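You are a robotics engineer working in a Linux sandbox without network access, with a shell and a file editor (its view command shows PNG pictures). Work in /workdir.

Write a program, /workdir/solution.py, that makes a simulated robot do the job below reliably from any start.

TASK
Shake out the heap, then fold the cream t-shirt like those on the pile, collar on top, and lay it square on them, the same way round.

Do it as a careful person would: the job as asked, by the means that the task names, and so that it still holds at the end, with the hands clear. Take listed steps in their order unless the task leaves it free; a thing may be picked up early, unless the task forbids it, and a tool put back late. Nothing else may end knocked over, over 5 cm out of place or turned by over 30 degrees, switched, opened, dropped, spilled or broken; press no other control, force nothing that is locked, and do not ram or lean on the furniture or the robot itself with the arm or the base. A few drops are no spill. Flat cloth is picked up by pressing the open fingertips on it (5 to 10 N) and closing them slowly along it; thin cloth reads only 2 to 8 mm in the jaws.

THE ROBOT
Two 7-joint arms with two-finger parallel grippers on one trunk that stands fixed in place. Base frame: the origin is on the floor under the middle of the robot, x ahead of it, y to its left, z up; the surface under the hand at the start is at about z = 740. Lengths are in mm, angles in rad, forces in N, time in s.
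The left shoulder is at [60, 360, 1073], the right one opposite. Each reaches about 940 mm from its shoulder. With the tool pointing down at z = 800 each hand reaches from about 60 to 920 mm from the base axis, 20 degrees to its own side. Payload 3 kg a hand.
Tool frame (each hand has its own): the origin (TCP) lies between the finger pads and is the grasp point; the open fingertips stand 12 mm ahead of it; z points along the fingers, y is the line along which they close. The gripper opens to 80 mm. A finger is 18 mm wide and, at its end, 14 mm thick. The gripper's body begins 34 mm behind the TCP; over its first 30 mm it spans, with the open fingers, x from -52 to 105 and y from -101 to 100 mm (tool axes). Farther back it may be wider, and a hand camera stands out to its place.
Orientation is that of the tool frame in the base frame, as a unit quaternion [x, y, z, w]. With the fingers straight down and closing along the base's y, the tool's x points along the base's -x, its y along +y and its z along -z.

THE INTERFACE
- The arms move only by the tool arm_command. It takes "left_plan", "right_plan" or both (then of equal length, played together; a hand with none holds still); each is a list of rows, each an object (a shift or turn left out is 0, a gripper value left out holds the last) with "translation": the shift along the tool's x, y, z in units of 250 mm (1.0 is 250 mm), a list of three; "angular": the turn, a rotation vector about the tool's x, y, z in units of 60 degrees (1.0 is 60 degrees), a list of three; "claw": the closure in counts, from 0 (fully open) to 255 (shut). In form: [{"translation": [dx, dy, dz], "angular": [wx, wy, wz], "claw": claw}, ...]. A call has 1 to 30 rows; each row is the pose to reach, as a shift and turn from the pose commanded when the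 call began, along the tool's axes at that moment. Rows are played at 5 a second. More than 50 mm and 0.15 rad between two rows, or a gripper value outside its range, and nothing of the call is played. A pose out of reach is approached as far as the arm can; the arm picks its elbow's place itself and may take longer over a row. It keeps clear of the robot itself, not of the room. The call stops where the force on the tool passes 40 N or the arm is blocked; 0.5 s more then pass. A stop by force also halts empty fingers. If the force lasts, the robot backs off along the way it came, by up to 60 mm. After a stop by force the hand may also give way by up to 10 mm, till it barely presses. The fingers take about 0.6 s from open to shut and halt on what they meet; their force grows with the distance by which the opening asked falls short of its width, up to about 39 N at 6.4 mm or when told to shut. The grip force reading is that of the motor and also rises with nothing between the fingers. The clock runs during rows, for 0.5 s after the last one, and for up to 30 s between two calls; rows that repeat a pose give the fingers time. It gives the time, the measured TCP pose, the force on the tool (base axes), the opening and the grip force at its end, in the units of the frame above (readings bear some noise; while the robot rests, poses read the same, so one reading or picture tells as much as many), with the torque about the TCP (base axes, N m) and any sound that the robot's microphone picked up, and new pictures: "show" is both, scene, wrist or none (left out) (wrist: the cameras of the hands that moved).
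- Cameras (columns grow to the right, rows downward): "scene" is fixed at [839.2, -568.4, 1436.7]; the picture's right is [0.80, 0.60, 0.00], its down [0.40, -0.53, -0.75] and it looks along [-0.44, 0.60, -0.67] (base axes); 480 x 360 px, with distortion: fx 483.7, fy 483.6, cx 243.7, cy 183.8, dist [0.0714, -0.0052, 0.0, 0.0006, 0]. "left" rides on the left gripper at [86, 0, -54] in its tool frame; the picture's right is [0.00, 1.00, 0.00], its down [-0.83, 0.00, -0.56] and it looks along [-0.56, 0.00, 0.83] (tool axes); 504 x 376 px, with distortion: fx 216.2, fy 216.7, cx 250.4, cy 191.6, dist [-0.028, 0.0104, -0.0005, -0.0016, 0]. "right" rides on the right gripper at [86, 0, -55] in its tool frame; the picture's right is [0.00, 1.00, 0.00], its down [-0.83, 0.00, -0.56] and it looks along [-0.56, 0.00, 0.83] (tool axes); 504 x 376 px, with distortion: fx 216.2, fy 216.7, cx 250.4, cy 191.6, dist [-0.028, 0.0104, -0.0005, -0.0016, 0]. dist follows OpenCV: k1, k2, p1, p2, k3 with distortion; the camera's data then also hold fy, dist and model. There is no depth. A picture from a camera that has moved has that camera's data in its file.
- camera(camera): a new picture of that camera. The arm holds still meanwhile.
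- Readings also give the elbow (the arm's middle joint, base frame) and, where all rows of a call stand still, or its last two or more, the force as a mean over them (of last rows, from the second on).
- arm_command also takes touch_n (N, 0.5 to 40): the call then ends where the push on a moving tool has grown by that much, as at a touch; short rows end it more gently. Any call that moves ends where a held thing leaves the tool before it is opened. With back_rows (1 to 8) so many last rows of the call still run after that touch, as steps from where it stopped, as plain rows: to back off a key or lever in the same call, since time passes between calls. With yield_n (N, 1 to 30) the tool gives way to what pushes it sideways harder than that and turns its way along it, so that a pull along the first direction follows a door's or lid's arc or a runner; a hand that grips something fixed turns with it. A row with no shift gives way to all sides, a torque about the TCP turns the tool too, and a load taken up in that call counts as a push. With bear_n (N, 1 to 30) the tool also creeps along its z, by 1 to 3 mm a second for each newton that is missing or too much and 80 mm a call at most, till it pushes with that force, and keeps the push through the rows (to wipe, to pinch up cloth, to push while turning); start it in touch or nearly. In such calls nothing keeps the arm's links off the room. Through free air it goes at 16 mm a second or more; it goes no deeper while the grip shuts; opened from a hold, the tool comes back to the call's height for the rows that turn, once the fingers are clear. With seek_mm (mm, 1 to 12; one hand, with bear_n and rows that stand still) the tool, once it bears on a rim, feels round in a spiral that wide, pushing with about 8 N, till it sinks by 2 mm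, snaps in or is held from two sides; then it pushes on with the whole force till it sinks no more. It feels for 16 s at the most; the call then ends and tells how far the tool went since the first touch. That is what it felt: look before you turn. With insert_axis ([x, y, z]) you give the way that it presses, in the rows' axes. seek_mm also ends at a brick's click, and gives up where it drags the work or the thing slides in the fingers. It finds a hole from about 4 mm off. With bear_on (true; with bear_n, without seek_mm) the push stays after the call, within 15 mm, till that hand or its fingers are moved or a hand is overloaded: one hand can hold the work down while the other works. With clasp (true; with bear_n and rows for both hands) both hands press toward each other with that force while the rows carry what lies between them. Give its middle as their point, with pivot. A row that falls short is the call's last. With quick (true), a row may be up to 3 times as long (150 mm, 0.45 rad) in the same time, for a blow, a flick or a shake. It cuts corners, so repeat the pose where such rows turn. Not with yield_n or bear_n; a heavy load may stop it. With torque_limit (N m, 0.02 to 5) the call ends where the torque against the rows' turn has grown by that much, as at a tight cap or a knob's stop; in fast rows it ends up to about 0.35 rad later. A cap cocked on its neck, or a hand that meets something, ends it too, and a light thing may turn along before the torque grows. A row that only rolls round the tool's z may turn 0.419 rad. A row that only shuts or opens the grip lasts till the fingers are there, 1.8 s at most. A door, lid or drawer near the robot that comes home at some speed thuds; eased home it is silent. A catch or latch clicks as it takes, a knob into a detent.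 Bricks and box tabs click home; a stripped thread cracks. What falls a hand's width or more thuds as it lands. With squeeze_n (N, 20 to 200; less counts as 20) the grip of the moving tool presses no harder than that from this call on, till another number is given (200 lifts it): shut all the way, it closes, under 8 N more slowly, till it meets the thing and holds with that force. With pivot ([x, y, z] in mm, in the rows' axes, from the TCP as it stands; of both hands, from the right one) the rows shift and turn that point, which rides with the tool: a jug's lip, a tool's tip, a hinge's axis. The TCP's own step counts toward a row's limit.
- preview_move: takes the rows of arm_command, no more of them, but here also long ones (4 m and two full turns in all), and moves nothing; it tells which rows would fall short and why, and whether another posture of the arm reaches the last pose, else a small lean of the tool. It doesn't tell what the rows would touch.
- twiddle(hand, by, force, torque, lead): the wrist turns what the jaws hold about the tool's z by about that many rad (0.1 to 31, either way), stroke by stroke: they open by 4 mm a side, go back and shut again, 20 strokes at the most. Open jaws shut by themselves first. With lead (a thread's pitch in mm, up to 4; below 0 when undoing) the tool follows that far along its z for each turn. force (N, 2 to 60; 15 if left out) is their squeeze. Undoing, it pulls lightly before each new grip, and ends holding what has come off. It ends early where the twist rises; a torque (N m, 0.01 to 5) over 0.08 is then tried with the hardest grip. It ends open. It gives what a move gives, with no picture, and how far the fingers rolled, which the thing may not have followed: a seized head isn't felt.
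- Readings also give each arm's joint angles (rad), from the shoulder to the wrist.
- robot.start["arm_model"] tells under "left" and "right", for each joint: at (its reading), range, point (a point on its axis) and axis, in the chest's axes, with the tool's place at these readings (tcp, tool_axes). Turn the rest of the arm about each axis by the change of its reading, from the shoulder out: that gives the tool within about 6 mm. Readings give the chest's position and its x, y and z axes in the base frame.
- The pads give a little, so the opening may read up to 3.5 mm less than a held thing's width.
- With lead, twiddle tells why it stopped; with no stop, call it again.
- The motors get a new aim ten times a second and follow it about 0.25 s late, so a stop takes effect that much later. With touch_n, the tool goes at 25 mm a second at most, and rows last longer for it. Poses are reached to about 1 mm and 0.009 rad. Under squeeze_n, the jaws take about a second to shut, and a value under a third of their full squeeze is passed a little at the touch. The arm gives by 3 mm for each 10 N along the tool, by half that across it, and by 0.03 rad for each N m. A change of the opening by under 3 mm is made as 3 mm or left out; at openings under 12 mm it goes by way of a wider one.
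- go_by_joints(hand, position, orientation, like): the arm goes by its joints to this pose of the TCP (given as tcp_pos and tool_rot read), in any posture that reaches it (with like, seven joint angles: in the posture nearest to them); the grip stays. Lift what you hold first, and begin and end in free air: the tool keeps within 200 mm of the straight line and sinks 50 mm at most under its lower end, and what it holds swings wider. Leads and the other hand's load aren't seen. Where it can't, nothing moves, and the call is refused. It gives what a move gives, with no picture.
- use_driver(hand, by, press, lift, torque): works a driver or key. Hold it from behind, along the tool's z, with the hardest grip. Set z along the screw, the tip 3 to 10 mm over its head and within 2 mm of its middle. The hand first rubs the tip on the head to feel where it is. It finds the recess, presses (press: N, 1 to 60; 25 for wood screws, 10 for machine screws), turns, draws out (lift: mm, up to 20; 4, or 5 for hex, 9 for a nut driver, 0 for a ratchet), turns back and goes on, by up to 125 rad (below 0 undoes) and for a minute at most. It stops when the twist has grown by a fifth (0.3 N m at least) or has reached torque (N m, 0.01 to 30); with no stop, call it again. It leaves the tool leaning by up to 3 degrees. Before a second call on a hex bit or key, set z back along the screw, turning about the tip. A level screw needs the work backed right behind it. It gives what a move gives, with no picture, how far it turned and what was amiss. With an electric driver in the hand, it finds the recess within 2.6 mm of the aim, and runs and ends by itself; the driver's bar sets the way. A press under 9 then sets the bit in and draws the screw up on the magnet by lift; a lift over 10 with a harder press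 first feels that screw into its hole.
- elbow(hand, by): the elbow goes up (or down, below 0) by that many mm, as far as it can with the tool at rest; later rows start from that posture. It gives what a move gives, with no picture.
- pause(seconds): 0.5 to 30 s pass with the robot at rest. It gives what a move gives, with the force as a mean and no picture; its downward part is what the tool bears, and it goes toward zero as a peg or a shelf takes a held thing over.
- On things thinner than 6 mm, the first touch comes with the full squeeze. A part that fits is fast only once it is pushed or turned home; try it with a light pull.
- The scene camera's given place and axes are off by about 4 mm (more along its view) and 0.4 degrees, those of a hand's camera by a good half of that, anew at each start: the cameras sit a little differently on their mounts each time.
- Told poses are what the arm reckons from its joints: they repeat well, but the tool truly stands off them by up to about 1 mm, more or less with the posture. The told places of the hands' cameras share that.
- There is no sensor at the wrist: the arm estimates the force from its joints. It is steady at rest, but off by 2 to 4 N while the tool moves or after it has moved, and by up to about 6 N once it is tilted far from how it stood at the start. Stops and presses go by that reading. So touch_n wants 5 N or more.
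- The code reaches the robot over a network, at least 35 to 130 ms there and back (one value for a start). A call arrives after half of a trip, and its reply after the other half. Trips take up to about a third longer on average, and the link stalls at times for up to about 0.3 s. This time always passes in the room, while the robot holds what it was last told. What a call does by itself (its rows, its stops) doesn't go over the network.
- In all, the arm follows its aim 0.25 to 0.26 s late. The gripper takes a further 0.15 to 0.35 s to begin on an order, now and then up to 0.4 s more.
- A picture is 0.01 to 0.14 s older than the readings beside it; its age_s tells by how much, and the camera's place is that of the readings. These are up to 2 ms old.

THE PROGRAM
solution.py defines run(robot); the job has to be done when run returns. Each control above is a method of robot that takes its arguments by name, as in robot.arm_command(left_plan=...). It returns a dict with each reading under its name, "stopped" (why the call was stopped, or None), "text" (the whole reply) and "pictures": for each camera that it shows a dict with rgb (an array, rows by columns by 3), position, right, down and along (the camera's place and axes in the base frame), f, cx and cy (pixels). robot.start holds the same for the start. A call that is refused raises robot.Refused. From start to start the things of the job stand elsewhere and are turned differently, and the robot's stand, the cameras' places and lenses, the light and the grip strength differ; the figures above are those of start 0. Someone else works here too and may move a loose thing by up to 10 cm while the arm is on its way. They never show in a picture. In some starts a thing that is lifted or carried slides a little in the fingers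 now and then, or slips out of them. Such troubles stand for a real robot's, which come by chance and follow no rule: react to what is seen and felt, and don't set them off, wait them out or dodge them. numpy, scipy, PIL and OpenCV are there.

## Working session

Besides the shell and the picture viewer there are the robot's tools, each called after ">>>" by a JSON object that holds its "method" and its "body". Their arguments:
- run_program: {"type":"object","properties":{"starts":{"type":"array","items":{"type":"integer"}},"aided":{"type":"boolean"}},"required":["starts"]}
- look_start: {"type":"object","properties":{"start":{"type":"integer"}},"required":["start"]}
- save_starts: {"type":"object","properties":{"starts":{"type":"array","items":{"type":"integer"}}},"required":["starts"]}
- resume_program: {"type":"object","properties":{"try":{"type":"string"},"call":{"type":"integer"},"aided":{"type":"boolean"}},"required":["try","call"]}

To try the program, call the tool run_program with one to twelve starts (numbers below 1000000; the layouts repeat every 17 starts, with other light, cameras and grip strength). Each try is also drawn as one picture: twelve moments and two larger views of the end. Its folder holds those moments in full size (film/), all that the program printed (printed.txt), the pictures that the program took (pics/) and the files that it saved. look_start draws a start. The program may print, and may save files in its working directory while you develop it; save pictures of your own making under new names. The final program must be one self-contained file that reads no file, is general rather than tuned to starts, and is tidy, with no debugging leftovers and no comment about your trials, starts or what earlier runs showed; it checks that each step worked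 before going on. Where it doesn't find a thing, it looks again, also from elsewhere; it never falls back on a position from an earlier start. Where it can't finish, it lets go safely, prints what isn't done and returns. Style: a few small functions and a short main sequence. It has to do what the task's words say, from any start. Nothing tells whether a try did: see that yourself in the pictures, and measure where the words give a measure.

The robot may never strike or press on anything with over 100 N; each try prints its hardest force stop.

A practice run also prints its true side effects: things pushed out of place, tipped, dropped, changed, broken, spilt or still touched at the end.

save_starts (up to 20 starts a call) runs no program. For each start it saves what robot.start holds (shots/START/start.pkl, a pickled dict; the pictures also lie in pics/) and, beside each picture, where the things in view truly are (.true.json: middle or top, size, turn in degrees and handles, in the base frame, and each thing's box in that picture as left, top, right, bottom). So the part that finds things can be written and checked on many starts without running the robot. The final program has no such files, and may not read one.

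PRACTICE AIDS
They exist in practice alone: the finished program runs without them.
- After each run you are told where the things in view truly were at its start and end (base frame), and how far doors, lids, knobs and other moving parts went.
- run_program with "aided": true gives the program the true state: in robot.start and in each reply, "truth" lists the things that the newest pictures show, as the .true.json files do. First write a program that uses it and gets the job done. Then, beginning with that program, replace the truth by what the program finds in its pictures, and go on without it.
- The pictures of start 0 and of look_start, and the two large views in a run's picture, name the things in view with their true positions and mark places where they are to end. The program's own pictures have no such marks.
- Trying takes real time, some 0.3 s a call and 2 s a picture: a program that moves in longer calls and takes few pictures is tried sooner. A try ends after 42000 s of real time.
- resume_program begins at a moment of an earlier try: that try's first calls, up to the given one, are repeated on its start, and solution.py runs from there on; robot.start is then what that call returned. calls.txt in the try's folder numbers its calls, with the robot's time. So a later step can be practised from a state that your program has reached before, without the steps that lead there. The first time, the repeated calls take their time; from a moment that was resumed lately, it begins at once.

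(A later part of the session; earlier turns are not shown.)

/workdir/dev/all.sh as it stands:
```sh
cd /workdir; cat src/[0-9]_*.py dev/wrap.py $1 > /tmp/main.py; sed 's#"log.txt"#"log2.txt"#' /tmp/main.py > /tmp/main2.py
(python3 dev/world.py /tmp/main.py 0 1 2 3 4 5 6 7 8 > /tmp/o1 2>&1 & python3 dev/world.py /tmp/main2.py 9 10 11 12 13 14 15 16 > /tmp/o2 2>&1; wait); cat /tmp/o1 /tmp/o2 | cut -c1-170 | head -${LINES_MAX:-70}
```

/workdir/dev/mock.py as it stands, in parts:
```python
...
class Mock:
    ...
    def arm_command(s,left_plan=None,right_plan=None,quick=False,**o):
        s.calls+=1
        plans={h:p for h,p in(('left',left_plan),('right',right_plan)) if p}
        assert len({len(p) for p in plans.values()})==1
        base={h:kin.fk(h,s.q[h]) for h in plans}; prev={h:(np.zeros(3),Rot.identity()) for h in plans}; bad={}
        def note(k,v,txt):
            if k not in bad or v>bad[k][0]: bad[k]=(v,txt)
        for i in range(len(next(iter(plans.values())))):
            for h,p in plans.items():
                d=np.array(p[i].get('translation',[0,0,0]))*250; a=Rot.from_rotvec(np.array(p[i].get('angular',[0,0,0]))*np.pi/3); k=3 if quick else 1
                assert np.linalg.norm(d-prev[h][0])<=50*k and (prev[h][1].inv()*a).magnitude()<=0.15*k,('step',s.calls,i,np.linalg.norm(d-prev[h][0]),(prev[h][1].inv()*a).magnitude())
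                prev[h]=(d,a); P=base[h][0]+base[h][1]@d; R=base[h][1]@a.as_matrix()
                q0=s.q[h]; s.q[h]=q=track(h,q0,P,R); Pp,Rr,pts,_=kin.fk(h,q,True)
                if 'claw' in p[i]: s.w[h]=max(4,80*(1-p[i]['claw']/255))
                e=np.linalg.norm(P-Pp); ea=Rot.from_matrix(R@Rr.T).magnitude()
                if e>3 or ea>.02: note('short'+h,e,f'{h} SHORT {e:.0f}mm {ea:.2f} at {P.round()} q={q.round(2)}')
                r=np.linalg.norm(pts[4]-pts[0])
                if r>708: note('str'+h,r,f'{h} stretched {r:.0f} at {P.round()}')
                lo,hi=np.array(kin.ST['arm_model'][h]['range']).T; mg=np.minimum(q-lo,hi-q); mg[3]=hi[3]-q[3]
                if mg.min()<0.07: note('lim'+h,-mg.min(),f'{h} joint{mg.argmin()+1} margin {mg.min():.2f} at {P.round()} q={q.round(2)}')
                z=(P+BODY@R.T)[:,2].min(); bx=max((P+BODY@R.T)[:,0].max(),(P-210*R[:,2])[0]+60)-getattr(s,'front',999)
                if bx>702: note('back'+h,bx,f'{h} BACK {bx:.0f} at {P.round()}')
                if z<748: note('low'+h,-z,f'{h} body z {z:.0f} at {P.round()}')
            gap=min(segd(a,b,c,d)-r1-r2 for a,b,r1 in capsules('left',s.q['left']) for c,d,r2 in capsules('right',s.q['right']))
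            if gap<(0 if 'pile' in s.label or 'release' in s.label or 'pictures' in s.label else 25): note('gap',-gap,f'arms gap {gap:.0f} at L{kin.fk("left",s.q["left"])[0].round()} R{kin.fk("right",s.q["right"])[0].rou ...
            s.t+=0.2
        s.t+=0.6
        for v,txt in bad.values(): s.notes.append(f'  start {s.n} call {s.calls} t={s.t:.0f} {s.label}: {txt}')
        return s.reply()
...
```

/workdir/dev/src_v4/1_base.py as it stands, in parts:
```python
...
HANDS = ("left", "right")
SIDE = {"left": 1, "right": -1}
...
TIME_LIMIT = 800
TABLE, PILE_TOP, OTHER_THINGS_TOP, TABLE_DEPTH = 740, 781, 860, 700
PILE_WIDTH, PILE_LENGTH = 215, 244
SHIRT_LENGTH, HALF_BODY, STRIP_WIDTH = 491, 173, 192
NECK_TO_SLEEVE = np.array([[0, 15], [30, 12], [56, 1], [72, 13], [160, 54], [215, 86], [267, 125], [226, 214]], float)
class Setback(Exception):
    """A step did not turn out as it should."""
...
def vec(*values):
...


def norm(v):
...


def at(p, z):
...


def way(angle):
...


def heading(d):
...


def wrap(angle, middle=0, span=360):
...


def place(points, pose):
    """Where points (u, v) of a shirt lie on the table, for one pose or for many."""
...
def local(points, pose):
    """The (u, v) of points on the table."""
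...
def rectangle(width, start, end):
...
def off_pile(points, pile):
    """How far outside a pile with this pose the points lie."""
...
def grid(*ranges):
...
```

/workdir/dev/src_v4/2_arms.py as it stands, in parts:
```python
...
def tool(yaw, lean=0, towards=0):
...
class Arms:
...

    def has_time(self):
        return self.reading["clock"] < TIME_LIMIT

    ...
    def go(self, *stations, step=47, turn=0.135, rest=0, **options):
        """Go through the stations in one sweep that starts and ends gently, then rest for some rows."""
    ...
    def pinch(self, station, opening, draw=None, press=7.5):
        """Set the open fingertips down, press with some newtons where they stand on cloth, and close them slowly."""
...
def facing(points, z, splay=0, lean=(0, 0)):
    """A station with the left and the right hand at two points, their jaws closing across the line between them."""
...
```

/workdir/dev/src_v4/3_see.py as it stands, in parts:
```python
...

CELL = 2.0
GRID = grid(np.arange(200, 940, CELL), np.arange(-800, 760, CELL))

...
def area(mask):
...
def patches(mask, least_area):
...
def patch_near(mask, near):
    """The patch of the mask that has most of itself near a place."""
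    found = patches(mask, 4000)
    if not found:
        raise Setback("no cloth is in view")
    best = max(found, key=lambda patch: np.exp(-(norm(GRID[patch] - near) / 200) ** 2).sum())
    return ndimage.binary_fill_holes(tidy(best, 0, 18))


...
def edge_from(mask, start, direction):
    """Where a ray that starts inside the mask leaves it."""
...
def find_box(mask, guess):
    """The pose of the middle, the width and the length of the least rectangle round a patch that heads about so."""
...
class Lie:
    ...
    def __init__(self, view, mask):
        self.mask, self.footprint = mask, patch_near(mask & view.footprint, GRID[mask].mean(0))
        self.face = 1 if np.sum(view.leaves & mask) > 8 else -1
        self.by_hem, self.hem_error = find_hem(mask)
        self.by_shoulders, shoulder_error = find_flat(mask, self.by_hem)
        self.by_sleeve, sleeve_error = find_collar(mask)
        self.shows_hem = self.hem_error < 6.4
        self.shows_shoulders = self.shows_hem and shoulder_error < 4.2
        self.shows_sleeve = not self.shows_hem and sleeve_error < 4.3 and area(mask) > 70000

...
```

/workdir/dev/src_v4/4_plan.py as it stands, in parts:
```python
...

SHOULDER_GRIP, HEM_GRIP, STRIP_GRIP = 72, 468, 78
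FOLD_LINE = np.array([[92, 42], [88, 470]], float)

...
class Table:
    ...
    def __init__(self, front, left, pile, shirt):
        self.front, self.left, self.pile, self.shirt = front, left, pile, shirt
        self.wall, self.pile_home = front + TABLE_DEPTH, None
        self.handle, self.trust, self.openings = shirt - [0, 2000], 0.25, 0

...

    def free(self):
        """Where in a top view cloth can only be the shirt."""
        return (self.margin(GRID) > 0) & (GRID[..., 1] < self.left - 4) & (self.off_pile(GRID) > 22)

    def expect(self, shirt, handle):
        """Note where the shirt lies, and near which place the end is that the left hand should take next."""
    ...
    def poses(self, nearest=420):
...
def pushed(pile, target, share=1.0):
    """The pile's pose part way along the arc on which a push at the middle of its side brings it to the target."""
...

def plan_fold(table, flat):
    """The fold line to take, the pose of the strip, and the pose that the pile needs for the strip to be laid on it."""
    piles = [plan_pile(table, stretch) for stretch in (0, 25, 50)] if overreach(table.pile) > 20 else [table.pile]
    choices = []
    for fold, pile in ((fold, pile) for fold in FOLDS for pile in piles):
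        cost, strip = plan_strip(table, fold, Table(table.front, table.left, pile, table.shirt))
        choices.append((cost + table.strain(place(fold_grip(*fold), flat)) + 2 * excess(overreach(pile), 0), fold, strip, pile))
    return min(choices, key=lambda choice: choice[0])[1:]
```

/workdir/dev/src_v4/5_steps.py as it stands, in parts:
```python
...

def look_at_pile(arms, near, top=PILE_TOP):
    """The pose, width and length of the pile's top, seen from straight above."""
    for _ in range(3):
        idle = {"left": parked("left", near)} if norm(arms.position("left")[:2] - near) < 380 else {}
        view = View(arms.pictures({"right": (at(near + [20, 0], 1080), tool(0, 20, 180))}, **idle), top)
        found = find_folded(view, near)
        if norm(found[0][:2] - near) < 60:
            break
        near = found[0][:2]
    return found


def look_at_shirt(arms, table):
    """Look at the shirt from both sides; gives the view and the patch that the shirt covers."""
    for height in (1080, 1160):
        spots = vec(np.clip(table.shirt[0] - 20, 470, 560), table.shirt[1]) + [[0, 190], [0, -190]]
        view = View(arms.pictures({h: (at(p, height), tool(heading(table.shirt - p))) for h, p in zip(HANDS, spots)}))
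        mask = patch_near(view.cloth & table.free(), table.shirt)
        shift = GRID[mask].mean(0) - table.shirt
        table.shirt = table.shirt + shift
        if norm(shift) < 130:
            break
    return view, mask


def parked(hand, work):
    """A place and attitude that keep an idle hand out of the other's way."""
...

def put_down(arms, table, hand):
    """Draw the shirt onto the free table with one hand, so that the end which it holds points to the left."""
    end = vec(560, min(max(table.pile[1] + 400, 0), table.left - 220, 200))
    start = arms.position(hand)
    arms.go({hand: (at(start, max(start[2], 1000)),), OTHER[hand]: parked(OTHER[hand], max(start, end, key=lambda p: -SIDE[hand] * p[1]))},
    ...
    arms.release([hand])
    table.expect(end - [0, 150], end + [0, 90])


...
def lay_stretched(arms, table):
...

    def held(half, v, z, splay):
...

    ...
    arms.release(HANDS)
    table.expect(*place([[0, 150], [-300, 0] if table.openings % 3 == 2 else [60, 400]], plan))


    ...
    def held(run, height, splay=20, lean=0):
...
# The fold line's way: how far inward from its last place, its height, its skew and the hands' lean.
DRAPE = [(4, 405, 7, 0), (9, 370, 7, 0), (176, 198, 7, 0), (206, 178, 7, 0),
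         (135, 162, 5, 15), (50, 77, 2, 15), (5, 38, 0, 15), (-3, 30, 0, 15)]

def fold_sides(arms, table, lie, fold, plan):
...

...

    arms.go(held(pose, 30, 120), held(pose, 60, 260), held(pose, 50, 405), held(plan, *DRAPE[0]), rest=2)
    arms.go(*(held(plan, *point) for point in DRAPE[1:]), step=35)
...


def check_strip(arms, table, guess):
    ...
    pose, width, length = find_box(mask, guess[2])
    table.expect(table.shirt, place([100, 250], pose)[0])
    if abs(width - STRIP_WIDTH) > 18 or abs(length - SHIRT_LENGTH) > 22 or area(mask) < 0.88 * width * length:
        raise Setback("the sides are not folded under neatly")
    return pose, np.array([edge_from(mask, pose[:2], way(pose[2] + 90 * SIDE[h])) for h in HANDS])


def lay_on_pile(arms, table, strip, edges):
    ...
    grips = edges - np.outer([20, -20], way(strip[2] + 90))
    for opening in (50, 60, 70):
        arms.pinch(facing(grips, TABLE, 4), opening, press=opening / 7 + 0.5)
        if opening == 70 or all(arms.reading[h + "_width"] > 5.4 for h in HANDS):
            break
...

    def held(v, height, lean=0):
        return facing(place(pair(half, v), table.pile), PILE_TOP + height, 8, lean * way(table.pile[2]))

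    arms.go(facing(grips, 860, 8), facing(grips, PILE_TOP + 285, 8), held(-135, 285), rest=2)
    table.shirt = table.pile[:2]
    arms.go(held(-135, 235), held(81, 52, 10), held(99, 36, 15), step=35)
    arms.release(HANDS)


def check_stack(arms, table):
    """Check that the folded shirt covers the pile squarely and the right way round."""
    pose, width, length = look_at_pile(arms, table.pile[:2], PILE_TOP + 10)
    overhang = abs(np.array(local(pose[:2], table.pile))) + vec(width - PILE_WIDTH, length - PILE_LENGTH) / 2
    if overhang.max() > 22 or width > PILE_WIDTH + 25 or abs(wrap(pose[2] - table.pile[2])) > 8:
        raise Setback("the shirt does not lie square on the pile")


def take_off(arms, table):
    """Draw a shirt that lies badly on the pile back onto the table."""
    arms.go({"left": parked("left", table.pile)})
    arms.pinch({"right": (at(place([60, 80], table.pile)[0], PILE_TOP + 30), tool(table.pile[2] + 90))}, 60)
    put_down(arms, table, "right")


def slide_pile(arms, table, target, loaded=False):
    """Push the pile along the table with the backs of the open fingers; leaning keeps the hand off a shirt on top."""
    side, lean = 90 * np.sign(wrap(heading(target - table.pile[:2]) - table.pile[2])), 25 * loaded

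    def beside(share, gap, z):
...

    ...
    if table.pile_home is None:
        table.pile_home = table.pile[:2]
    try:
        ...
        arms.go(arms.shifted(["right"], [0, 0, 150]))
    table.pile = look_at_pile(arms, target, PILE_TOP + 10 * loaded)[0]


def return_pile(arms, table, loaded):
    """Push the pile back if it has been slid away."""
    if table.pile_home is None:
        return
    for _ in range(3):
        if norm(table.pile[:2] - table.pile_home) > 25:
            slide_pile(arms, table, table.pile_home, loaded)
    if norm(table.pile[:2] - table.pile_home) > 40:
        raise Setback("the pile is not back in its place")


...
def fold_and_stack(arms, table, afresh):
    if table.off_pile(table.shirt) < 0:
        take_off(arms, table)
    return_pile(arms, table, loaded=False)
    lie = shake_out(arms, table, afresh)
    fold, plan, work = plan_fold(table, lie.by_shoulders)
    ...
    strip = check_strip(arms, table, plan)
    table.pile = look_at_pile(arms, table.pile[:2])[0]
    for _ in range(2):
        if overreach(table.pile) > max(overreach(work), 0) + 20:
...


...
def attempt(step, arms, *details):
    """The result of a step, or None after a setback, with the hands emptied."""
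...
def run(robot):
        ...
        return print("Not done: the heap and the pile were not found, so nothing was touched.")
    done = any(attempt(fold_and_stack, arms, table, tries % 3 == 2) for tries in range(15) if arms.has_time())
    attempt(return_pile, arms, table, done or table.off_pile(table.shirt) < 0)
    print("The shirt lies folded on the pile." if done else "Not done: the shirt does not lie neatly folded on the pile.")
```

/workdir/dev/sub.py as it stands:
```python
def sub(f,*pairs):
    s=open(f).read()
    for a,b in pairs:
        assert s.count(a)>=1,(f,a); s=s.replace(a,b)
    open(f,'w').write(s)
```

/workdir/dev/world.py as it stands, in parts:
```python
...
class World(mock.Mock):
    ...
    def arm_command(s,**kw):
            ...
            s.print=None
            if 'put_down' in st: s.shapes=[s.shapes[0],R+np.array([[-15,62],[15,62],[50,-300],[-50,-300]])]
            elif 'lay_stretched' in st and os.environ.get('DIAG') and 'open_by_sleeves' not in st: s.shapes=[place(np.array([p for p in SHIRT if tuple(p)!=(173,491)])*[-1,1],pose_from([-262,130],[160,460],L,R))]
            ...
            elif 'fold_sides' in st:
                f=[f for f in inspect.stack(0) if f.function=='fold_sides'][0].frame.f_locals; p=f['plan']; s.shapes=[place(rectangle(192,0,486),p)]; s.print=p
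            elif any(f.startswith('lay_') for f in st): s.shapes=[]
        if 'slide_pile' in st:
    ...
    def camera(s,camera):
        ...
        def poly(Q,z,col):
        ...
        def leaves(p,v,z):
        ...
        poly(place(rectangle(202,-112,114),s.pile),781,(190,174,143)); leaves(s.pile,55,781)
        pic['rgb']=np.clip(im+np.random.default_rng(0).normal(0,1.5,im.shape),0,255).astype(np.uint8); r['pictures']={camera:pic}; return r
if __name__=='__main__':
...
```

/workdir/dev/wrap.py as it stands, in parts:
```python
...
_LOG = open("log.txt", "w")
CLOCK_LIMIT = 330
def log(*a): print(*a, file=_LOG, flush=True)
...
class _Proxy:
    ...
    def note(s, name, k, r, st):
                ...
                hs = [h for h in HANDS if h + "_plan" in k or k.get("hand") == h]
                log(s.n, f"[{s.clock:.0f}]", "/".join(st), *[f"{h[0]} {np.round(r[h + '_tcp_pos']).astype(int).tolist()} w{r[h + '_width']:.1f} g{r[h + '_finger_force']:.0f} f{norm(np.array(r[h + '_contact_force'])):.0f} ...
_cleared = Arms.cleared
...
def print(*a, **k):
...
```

```bash
cd /workdir; python3 - <<'EOF'
exec(open('dev/sub.py').read())
sub('src/1_base.py',("SHIRT_LENGTH, HALF_BODY, STRIP_WIDTH = 491, 173, 192","SHIRT_LENGTH, HALF_BODY, STRIP_WIDTH = 491, 173, 198"))
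sub('src/2_arms.py',('''    def has_time(self):
        return self.reading["clock"] < TIME_LIMIT''','''    def has_time(self, needed=0):
        return self.reading["clock"] + needed < TIME_LIMIT'''))
sub('src/3_see.py',("np.sum(view.leaves & mask) > 8 else","np.sum(view.leaves & mask) > 30 else"))
sub('src/4_plan.py',("SHOULDER_GRIP, HEM_GRIP, STRIP_GRIP = 72, 468, 78","SHOULDER_GRIP, HEM_GRIP, STRIP_GRIP = 72, 468, 80"),
("[[92, 42], [88, 470]]","[[98, 45], [91, 470]]"),
("self.wall, self.pile_home = front + TABLE_DEPTH, None","self.wall, self.pile_home, self.loaded = front + TABLE_DEPTH, None, False"),
('''def plan_fold(''','''def astray(poses, home):
    """How far piles with these poses are shifted and turned from their place; 1 is as far as they may be."""
    return np.hypot(norm(poses[..., :2] - home[:2]) / 50, wrap(poses[..., 2] - home[2]) / 30)


def plan_return(table):
    """Where to push the pile so that it comes closest to its old place and heading."""
    targets = table.pile_home[:2] + grid(range(-40, 41, 4), range(-40, 41, 4)).reshape(-1, 2)
    return targets[np.argmin(astray(pushed(table.pile, targets), table.pile_home))]


def plan_fold('''))
sub('src/5_steps.py',
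('''def look_at_pile(arms, near, top=PILE_TOP):
    """The pose, width and length of the pile's top, seen from straight above."""''','''def look_at_pile(arms, near, loaded=False):
    """The pose, width and length of the pile's top, with or without the shirt, seen from straight above."""'''),
("**idle), top)","**idle), PILE_TOP + 20 * loaded)"),
('''def look_at_shirt(arms, table):''','''def locate_pile(arms, table, expected):
    """Note the pile's pose as it is seen, or as expected where loose cloth blurs its outline."""
    pose, width, length = look_at_pile(arms, expected[:2], table.loaded)
    table.pile = pose if width < PILE_WIDTH + 45 and length < PILE_LENGTH + 35 else expected


def look_at_shirt(arms, table):'''),
('''        mask = patch_near(view.cloth & table.free(), table.shirt)
        shift = GRID[mask].mean(0) - table.shirt
        table.shirt = table.shirt + shift
        if norm(shift) < 130:
            break
    return view, mask
''','''        cloth, expected = view.cloth & table.free(), table.shirt
        table.loaded = not patches(cloth, LEAST_CLOTH)
        table.shirt = table.middle() if table.loaded else GRID[patch_near(cloth, expected)].mean(0)
        if norm(table.shirt - expected) < 130 and not table.loaded:
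            break
    return view, patch_near(cloth, table.shirt)
'''),
('''    """Look at the shirt from both sides; gives the view and the patch that the shirt covers."""''',
 '''    """The view of the shirt from both sides and the patch that it covers. If it is not on the table, it is on the pile."""'''),
('''    table.expect(end - [0, 150], end + [0, 90])
''','''    table.loaded = False
    table.expect(end - [0, 150], end - [0, 400])
'''),
('''    """Draw the shirt onto the free table with one hand, so that the end which it holds points to the left."""''',
 '''    """Draw the shirt onto the free table with one hand, from right to left."""'''),
('''        put_down(arms, table, hand)
    else:
        table.openings''','''        put_down(arms, table, hand)
        table.expect(table.shirt, table.shirt + [0, 240])
    else:
        table.openings'''),
("[-300, 0] if table.openings % 3 == 2 else [60, 400]]","[60, 400]]"),
('''DRAPE = [(4, 405, 7, 0), (9, 370, 7, 0), (176, 198, 7, 0), (206, 178, 7, 0),
         (135, 162, 5, 15), (50, 77, 2, 15), (5, 38, 0, 15), (-3, 30, 0, 15)]''','''DRAPE = [(21, 410, 8, 0), (26, 375, 8, 0), (186, 210, 8, 0), (216, 190, 8, 0),
         (142, 172, 5.5, 15), (53, 81, 2, 15), (5, 38, 0, 15), (-3, 30, 0, 15)]'''),
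("held(pose, 50, 405)","held(pose, 50, 410)"),
('''    table.expect(table.shirt, place([100, 250], pose)[0])
    if abs(width - STRIP_WIDTH) > 18 or abs(length - SHIRT_LENGTH) > 22 or area(mask) < 0.88 * width * length:
        raise Setback("the sides are not folded under neatly")
    return pose, np.array([edge_from(mask, pose[:2], way(pose[2] + 90 * SIDE[h])) for h in HANDS])
''','''    edges = np.array([edge_from(mask, pose[:2], way(pose[2] + 90 * SIDE[h])) for h in HANDS])
    table.expect(table.shirt, place([100, 250], pose)[0])
    is_even = abs(norm(edges[0] - edges[1]) - STRIP_WIDTH) < 20 and width < STRIP_WIDTH + 26 and area(mask) > 0.87 * width * length
    if not is_even or abs(length - SHIRT_LENGTH) > 22:
        raise Setback("the sides are not folded under neatly")
    return pose, edges
'''),
('''    for opening in (50, 60, 70):
        arms.pinch(facing(grips, TABLE, 4), opening, press=opening / 7 + 0.5)
        if opening == 70 or all(''','''    for opening in (60, 66, 72):
        arms.pinch(facing(grips, TABLE, 4), opening, press=opening / 12 + 4)
        if opening == 72 or all('''),
("PILE_TOP + height, 8, lean","PILE_TOP + height, 15, lean"),
('''    arms.go(facing(grips, 860, 8), facing(grips, PILE_TOP + 285, 8), held(-135, 285), rest=2)
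    table.shirt = table.pile[:2]
''','''    arms.go(facing(grips, 860, 8), facing(grips, PILE_TOP + 285, 15), held(-135, 285), rest=2)
    table.loaded = True
'''),
('''    pose, width, length = look_at_pile(arms, table.pile[:2], PILE_TOP + 10)
    overhang = abs(np.array(local(pose[:2], table.pile))) + vec(width - PILE_WIDTH, length - PILE_LENGTH) / 2
    if overhang.max() > 22 or width > PILE_WIDTH + 25 or abs(wrap(pose[2] - table.pile[2])) > 8:''',
'''    pose, width, length = look_at_pile(arms, table.pile[:2], loaded=True)
    oversize = vec(width - PILE_WIDTH, length - PILE_LENGTH)
    overhang = np.abs(local(pose[:2], table.pile)) + oversize / 2
    if overhang.max() > 21 or abs(oversize).max() > 25 or abs(wrap(pose[2] - table.pile[2])) > 8:'''),
('''    arms.go({"left": parked("left", table.pile)})
    arms.pinch({"right": (at(place([60, 80], table.pile)[0], PILE_TOP + 30), tool(table.pile[2] + 90))}, 60)
    put_down(arms, table, "right")
''','''    table.loaded = False
    arms.go({"left": parked("left", table.pile)})
    arms.pinch({"right": (at(place([60, 80], table.pile)[0], PILE_TOP + 30), tool(table.pile[2] + 90))}, 60)
    put_down(arms, table, "right")
    locate_pile(arms, table, table.pile)
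'''),
("def slide_pile(arms, table, target, loaded=False):","def slide_pile(arms, table, target):"),
("25 * loaded\n","25 * table.loaded\n"),
("table.pile_home = table.pile[:2]","table.pile_home = table.pile"),
("    table.pile = look_at_pile(arms, target, PILE_TOP + 10 * loaded)[0]","    locate_pile(arms, table, pushed(table.pile, target))"),
('''def return_pile(arms, table, loaded):''','''def return_pile(arms, table):'''),
('''        if norm(table.pile[:2] - table.pile_home) > 25:
            slide_pile(arms, table, table.pile_home, loaded)
    if norm(table.pile[:2] - table.pile_home) > 40:''','''        if astray(table.pile, table.pile_home) > 0.7:
            slide_pile(arms, table, plan_return(table))
    if astray(table.pile, table.pile_home) > 1:'''),
('''    if table.off_pile(table.shirt) < 0:
        take_off(arms, table)
    return_pile(arms, table, loaded=False)
''','''    return_pile(arms, table)
    if table.loaded:
        take_off(arms, table)
'''),
("    table.pile = look_at_pile(arms, table.pile[:2])[0]\n    for _","    locate_pile(arms, table, table.pile)\n    for _"),
("for tries in range(15) if arms.has_time())","for tries in range(15) if arms.has_time(200 * table.loaded))"),
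("attempt(return_pile, arms, table, done or table.off_pile(table.shirt) < 0)","attempt(return_pile, arms, table)"),
)
sub('src/3_see.py',("patches(mask, 4000)","patches(mask, LEAST_CLOTH)"),("CELL = 2.0\n","CELL, LEAST_CLOTH = 2.0, 4000\n"))
sub('src/4_plan.py',('''    def free(self):''','''    def middle(self):
        return vec(self.front + TABLE_DEPTH / 2, (self.pile[1] + PILE_WIDTH / 2 + self.left) / 2)

    def free(self):'''))
EOF
cp -r src dev/src_v5a; python3 dev/plans.py
```

```text
0 flat [825 -83   0] hem [413, 320] 0 top [798, 754] mg 17 (1, -1) pinch [459, 811] 0 | strip [ 835 -239  -30] end [502, 817] 0 spine [727, 548] 5 mg 26 cost 3015 over -1 2.2s
1 flat [795  54  15] hem [367, 353] 0 top [694, 798] mg 46 (1, 1) pinch [702, 459] 0 | strip [755  90  15] end [653, 469] 0 spine [504, 569] 0 mg 36 cost 374 over 0 2.1s
2 flat [815 154   5] hem [289, 438] 0 top [723, 829] mg 38 (-1, 1) pinch [781, 482] 0 | strip [805 334  35] end [775, 540] 0 spine [505, 765] 0 mg 49 cost 1457 over -53 1.3s
3 flat [ 815 -161   -5] hem [443, 287] 5 top [832, 722] mg 43 (1, -1) pinch [488, 779] 0 | strip [ 805 -281  -30] end [504, 777] 2 spine [727, 507] 0 mg 33 cost 1244 over 24 2.3s
4 flat [795 139 -15] hem [327, 528] 0 top [758, 762] mg 39 (-1, -1) pinch [318, 785] 0 | strip [755  79   0] end [434, 734] 2 spine [491, 573] 0 mg 41 cost 3429 over -44 1.3s
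5 flat [825  12  15] hem [419, 367] 0 top [733, 815] mg 38 (1, 1) pinch [744, 443] 0 | strip [805  36  10] end [723, 483] 0 spine [565, 584] 0 mg 36 cost 1341 over -1 2.3s
6 flat [815 174   5] hem [284, 453] 0 top [722, 838] mg 26 (-1, 1) pinch [774, 498] 0 | strip [785 390  40] end [757, 567] 0 spine [487, 792] 0 mg 47 cost 1909 over -64 1.3s
7 flat [795 151 -15] hem [329, 539] 0 top [757, 767] mg 37 (-1, -1) pinch [311, 791] 0 | strip [755  67 -15] end [338, 714] 0 spine [502, 598] 7 mg 26 cost 6667 over -118 1.2s
8 flat [ 835 -202   -5] hem [487, 298] 14 top [868, 741] mg 13 (1, -1) pinch [533, 782] 0 | strip [ 855 -274  -25] end [539, 818] 27 spine [759, 549] 1 mg 12 cost 18873 over 52 2.1s
9 flat [795  25 -15] hem [329, 430] 0 top [776, 716] mg 46 (-1, -1) pinch [396, 731] 0 | strip [755 -23 -10] end [446, 680] 0 spine [534, 530] 0 mg 33 cost 542 over -100 1.4s
10 flat [775 303  10] hem [227, 512] 0 top [674, 881] mg 13 (-1, 1) pinch [706, 560] 0 | strip [735 435  40] end [704, 564] 4 spine [433, 788] 0 mg 42 cost 5525 over -154 1.1s
11 flat [805 150   5] hem [281, 428] 0 top [713, 818] mg 28 (-1, 1) pinch [774, 473] 0 | strip [765 234  30] end [752, 443] 0 spine [483, 667] 0 mg 49 cost 637 over -69 1.1s
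12 flat [775  81  20] hem [367, 354] 0 top [657, 802] mg 37 (1, 1) pinch [670, 438] 0 | strip [755  93  15] end [652, 472] 0 spine [502, 570] 0 mg 36 cost 372 over -13 2.5s
13 flat [785  38 -20] hem [338, 472] 0 top [778, 702] mg 34 (-1, -1) pinch [352, 724] 0 | strip [755 -34 -20] end [388, 667] 0 spine [545, 547] 0 mg 40 cost 689 over -128 1.1s
14 flat [775  -3 -20] hem [333, 431] 0 top [778, 678] mg 37 (-1, -1) pinch [376, 697] 0 | strip [775 -75 -15] end [466, 677] 0 spine [578, 529] 0 mg 34 cost 490 over -20 1.2s
15 flat [795 138 -15] hem [327, 527] 0 top [758, 761] mg 30 (-1, -1) pinch [318, 784] 0 | strip [755  66 -10] end [371, 717] 4 spine [497, 584] 7 mg 32 cost 5171 over -52 1.2s
16 flat [775  80  20] hem [367, 354] 0 top [657, 802] mg 37 (1, 1) pinch [670, 437] 0 | strip [755  92  15] end [652, 471] 0 spine [503, 570] 0 mg 36 cost 373 over 0 2.1s
```

```bash
cd /workdir; python3 - <<'EOF'
exec(open('dev/sub.py').read())
sub('src/5_steps.py',("place([60, 80], table.pile)","place([30, 40], table.pile)"),
('''    """Push the pile back if it has been slid away."""
    if table.pile_home is None:
        return
    for _ in range(3):
        if astray(table.pile, table.pile_home) > 0.7:
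            slide_pile(arms, table, plan_return(table))
    if astray(table.pile, table.pile_home) > 1:
        raise Setback("the pile is not back in its place")
''','''    """Push the pile back if it has been slid away; tells whether it is in its place."""
    for _ in range(3):
        if table.pile_home is None or astray(table.pile, table.pile_home) < 0.7:
            return True
        slide_pile(arms, table, plan_return(table))
    return astray(table.pile, table.pile_home) < 1
'''),
('''    attempt(return_pile, arms, table)
    print("The shirt lies folded on the pile." if done else "Not done: the shirt does not lie neatly folded on the pile.")''',
'''    if not attempt(return_pile, arms, table):
        print("Not done: the pile is not back in its place.")
    print("The shirt lies folded on the pile." if done else "Not done: the shirt does not lie neatly folded on the pile.")
'''))
sub('dev/world.py',("elif any(f.startswith('lay_') for f in st): s.shapes=[]","elif any(f.startswith('lay_') for f in st): s.shapes=[]; s.packet=1+(bool(os.environ.get('BADSTACK')) and not getattr(s,'laid',0)); s.laid=1"),
("if 'put_down' in st: s.shapes=[s.shapes[0],R+","if 'put_down' in st: s.packet=0; s.shapes=[*s.shapes[:1],R+"),
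("s.shapes=[place(rectangle(192,0,486),p)]","s.shapes=[place(rectangle(198,0,486),p)]"),
("        pic['rgb']=","        if s.packet: q=np.r_[place([35*(s.packet-1),0],s.pile)[0],s.pile[2]]; poly(place(rectangle(220,-118,120),q),801,(190,174,143)); leaves(q,45,801)\n        pic['rgb']="))
sub('dev/wrap.py',("CLOCK_LIMIT = 330","CLOCK_LIMIT = 2000"),('''for h in hs], (r["stopped"] or "")[:140])''','''for h in hs], (r["stopped"] or "")[:140], *[l[:200] for l in r["text"].split("\\n") if "out of reach" in l])'''))
EOF
cat > dev/x3.py <<'EOF'

_strip = check_strip
def check_strip(arms, table, guess):
    global look_at_shirt
    real = look_at_shirt
    def spy(*a):
        r = real(*a); mask = r[1]; pose, width, length = find_box(mask, guess[2])
        E = np.array([[edge_from(mask, place([0, v], pose)[0], way(pose[2] + 90 * SIDE[h])) for h in HANDS] for v in (0, -190, -100, 100, 220)])
        log("   fill", round(area(mask) / width / length, 2), "box", round(width), round(length), "widths at 0,-190,-100,100,220", norm(E[:, 0] - E[:, 1]).round())
        return r
    look_at_shirt = spy
    try: return _strip(arms, table, guess)
    finally: look_at_shirt = real
EOF
time bash dev/all.sh dev/x3.py
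```

```text
The shirt lies folded on the pile.
start 0: 170s 87 calls
The shirt lies folded on the pile.
start 1: 166s 87 calls
  start 1 call 38 t=75 pictures: left joint1 margin 0.02 at [334.  97. 874.] q=[ 2.84  0.22 -1.93  2.84  0.58  0.32 -0.97]
The shirt lies folded on the pile.
start 2: 139s 73 calls
The shirt lies folded on the pile.
start 3: 185s 98 calls
The shirt lies folded on the pile.
start 4: 136s 71 calls
The shirt lies folded on the pile.
start 5: 174s 87 calls
The shirt lies folded on the pile.
start 6: 141s 73 calls
The shirt lies folded on the pile.
start 7: 138s 72 calls
  start 7 call 45 t=93 fold_sides: left joint4 margin 0.06 at [316. 250. 922.] q=[ 0.29 -0.51  0.2   2.98 -0.01  0.82  0.32]
The shirt lies folded on the pile.
start 8: 187s 97 calls
The shirt lies folded on the pile.
start 9: 136s 72 calls
The shirt lies folded on the pile.
start 10: 144s 71 calls
  start 10 call 44 t=95 fold_sides: arms gap 17 at L[ 746.  254. 1111.] R[ 317.  178. 1111.]
The shirt lies folded on the pile.
start 11: 139s 73 calls
The shirt lies folded on the pile.
start 12: 170s 87 calls
  start 12 call 38 t=76 pictures: left joint1 margin 0.00 at [314.  84. 874.] q=[ 2.86  0.28 -1.86  2.84  0.67  0.34 -0.87]
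The shirt lies folded on the pile.
start 13: 135s 72 calls
The shirt lies folded on the pile.
start 14: 137s 72 calls
The shirt lies folded on the pile.
start 15: 138s 72 calls
  start 15 call 45 t=92 fold_sides: left joint4 margin 0.07 at [304. 223. 926.] q=[ 0.34 -0.52  0.23  2.97  0.09  0.84  0.43]
The shirt lies folded on the pile.
start 16: 167s 87 calls
  start 16 call 38 t=76 pictures: left joint1 margin 0.00 at [314.  83. 874.] q=[ 2.86  0.27 -1.86  2.84  0.66  0.34 -0.87]
real	1m7.727s
user	1m56.644s
sys	0m4.473s
```

```bash
cd /workdir; BADSTACK=1 LINES_MAX=120 bash dev/all.sh dev/x3.py | grep -v "joint1 margin\|joint4 margin"
```

```text
The shirt lies folded on the pile.
start 0: 170s 87 calls
The shirt lies folded on the pile.
start 1: 166s 87 calls
The shirt lies folded on the pile.
start 2: 139s 73 calls
The shirt lies folded on the pile.
start 3: 185s 98 calls
The shirt lies folded on the pile.
start 4: 136s 71 calls
The shirt lies folded on the pile.
start 5: 174s 87 calls
The shirt lies folded on the pile.
start 6: 141s 73 calls
The shirt lies folded on the pile.
start 7: 138s 72 calls
The shirt lies folded on the pile.
start 8: 187s 97 calls
The shirt lies folded on the pile.
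start 9: 136s 72 calls
The shirt lies folded on the pile.
start 10: 144s 71 calls
  start 10 call 44 t=95 fold_sides: arms gap 17 at L[ 746.  254. 1111.] R[ 317.  178. 1111.]
The shirt lies folded on the pile.
start 11: 139s 73 calls
The shirt lies folded on the pile.
start 12: 170s 87 calls
The shirt lies folded on the pile.
start 13: 135s 72 calls
The shirt lies folded on the pile.
start 14: 137s 72 calls
The shirt lies folded on the pile.
start 15: 138s 72 calls
The shirt lies folded on the pile.
start 16: 167s 87 calls
```

```bash
cd /workdir; python3 - <<'EOF'
exec(open('dev/sub.py').read())
sub('dev/world.py',("elif any(f.startswith('lay_') for f in st):","elif any(f.startswith('lay_') for f in st) and r['left_tcp_pos'][2]>790:"))
sub('dev/mock.py',("s.w[h]=max(4,","s.w[h]=max(6,"))
EOF
BADSTACK=1 LINES_MAX=120 bash dev/all.sh dev/x3.py | grep -v "joint1 margin\|joint4 margin"
```

```text
Setback: the shirt does not lie square on the pile
The shirt lies folded on the pile.
start 0: 329s 160 calls
Setback: the shirt does not lie square on the pile
The shirt lies folded on the pile.
start 1: 319s 160 calls
Setback: the shirt does not lie square on the pile
The shirt lies folded on the pile.
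start 2: 267s 134 calls
Setback: the shirt does not lie square on the pile
The shirt lies folded on the pile.
start 3: 346s 172 calls
Setback: the shirt does not lie square on the pile
The shirt lies folded on the pile.
start 4: 259s 130 calls
Setback: the shirt does not lie square on the pile
The shirt lies folded on the pile.
start 5: 336s 160 calls
Setback: the shirt does not lie square on the pile
The shirt lies folded on the pile.
start 6: 274s 136 calls
Setback: the shirt does not lie square on the pile
The shirt lies folded on the pile.
start 7: 261s 132 calls
Setback: the shirt does not lie square on the pile
The shirt lies folded on the pile.
start 8: 363s 180 calls
Setback: the shirt does not lie square on the pile
The shirt lies folded on the pile.
start 9: 265s 133 calls
Setback: the shirt does not lie square on the pile
The shirt lies folded on the pile.
start 10: 278s 131 calls
  start 10 call 44 t=95 fold_sides: arms gap 17 at L[ 746.  254. 1111.] R[ 317.  178. 1111.]
  start 10 call 114 t=243 fold_sides: arms gap 16 at L[ 745.  254. 1111.] R[ 318.  178. 1111.]
Setback: the shirt does not lie square on the pile
The shirt lies folded on the pile.
start 11: 271s 135 calls
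Setback: the shirt does not lie square on the pile
The shirt lies folded on the pile.
start 12: 327s 160 calls
Setback: the shirt does not lie square on the pile
The shirt lies folded on the pile.
start 13: 260s 134 calls
Setback: the shirt does not lie square on the pile
The shirt lies folded on the pile.
start 14: 266s 133 calls
Setback: the shirt does not lie square on the pile
The shirt lies folded on the pile.
start 15: 262s 132 calls
Setback: the shirt does not lie square on the pile
The shirt lies folded on the pile.
start 16: 320s 160 calls
```

```bash
cd /workdir; cat > dev/x4.py <<'EOF'

CLOCK_LIMIT = 480
_stack, _forced = check_stack, []
def check_stack(arms, table):
    _stack(arms, table)
    home = table.pile if table.pile_home is None else table.pile_home
    if not _forced and min(norm(home[:2] - p) for p in (vec(543, -515), vec(498, -287))) < 25:
        _forced.append(1); raise Setback("forced by the harness")
EOF
cat src/[0-9]_*.py dev/wrap.py dev/x3.py dev/x4.py > solution.py; rm -rf dev/src_v5a; cp -r src dev/src_v5; python3 dev/world.py solution.py 0 9 14
```

```text
Setback: forced by the harness
The shirt lies folded on the pile.
start 0: 329s 160 calls
Setback: forced by the harness
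The shirt lies folded on the pile.
start 9: 265s 133 calls
The shirt lies folded on the pile.
start 14: 123s 62 calls
```

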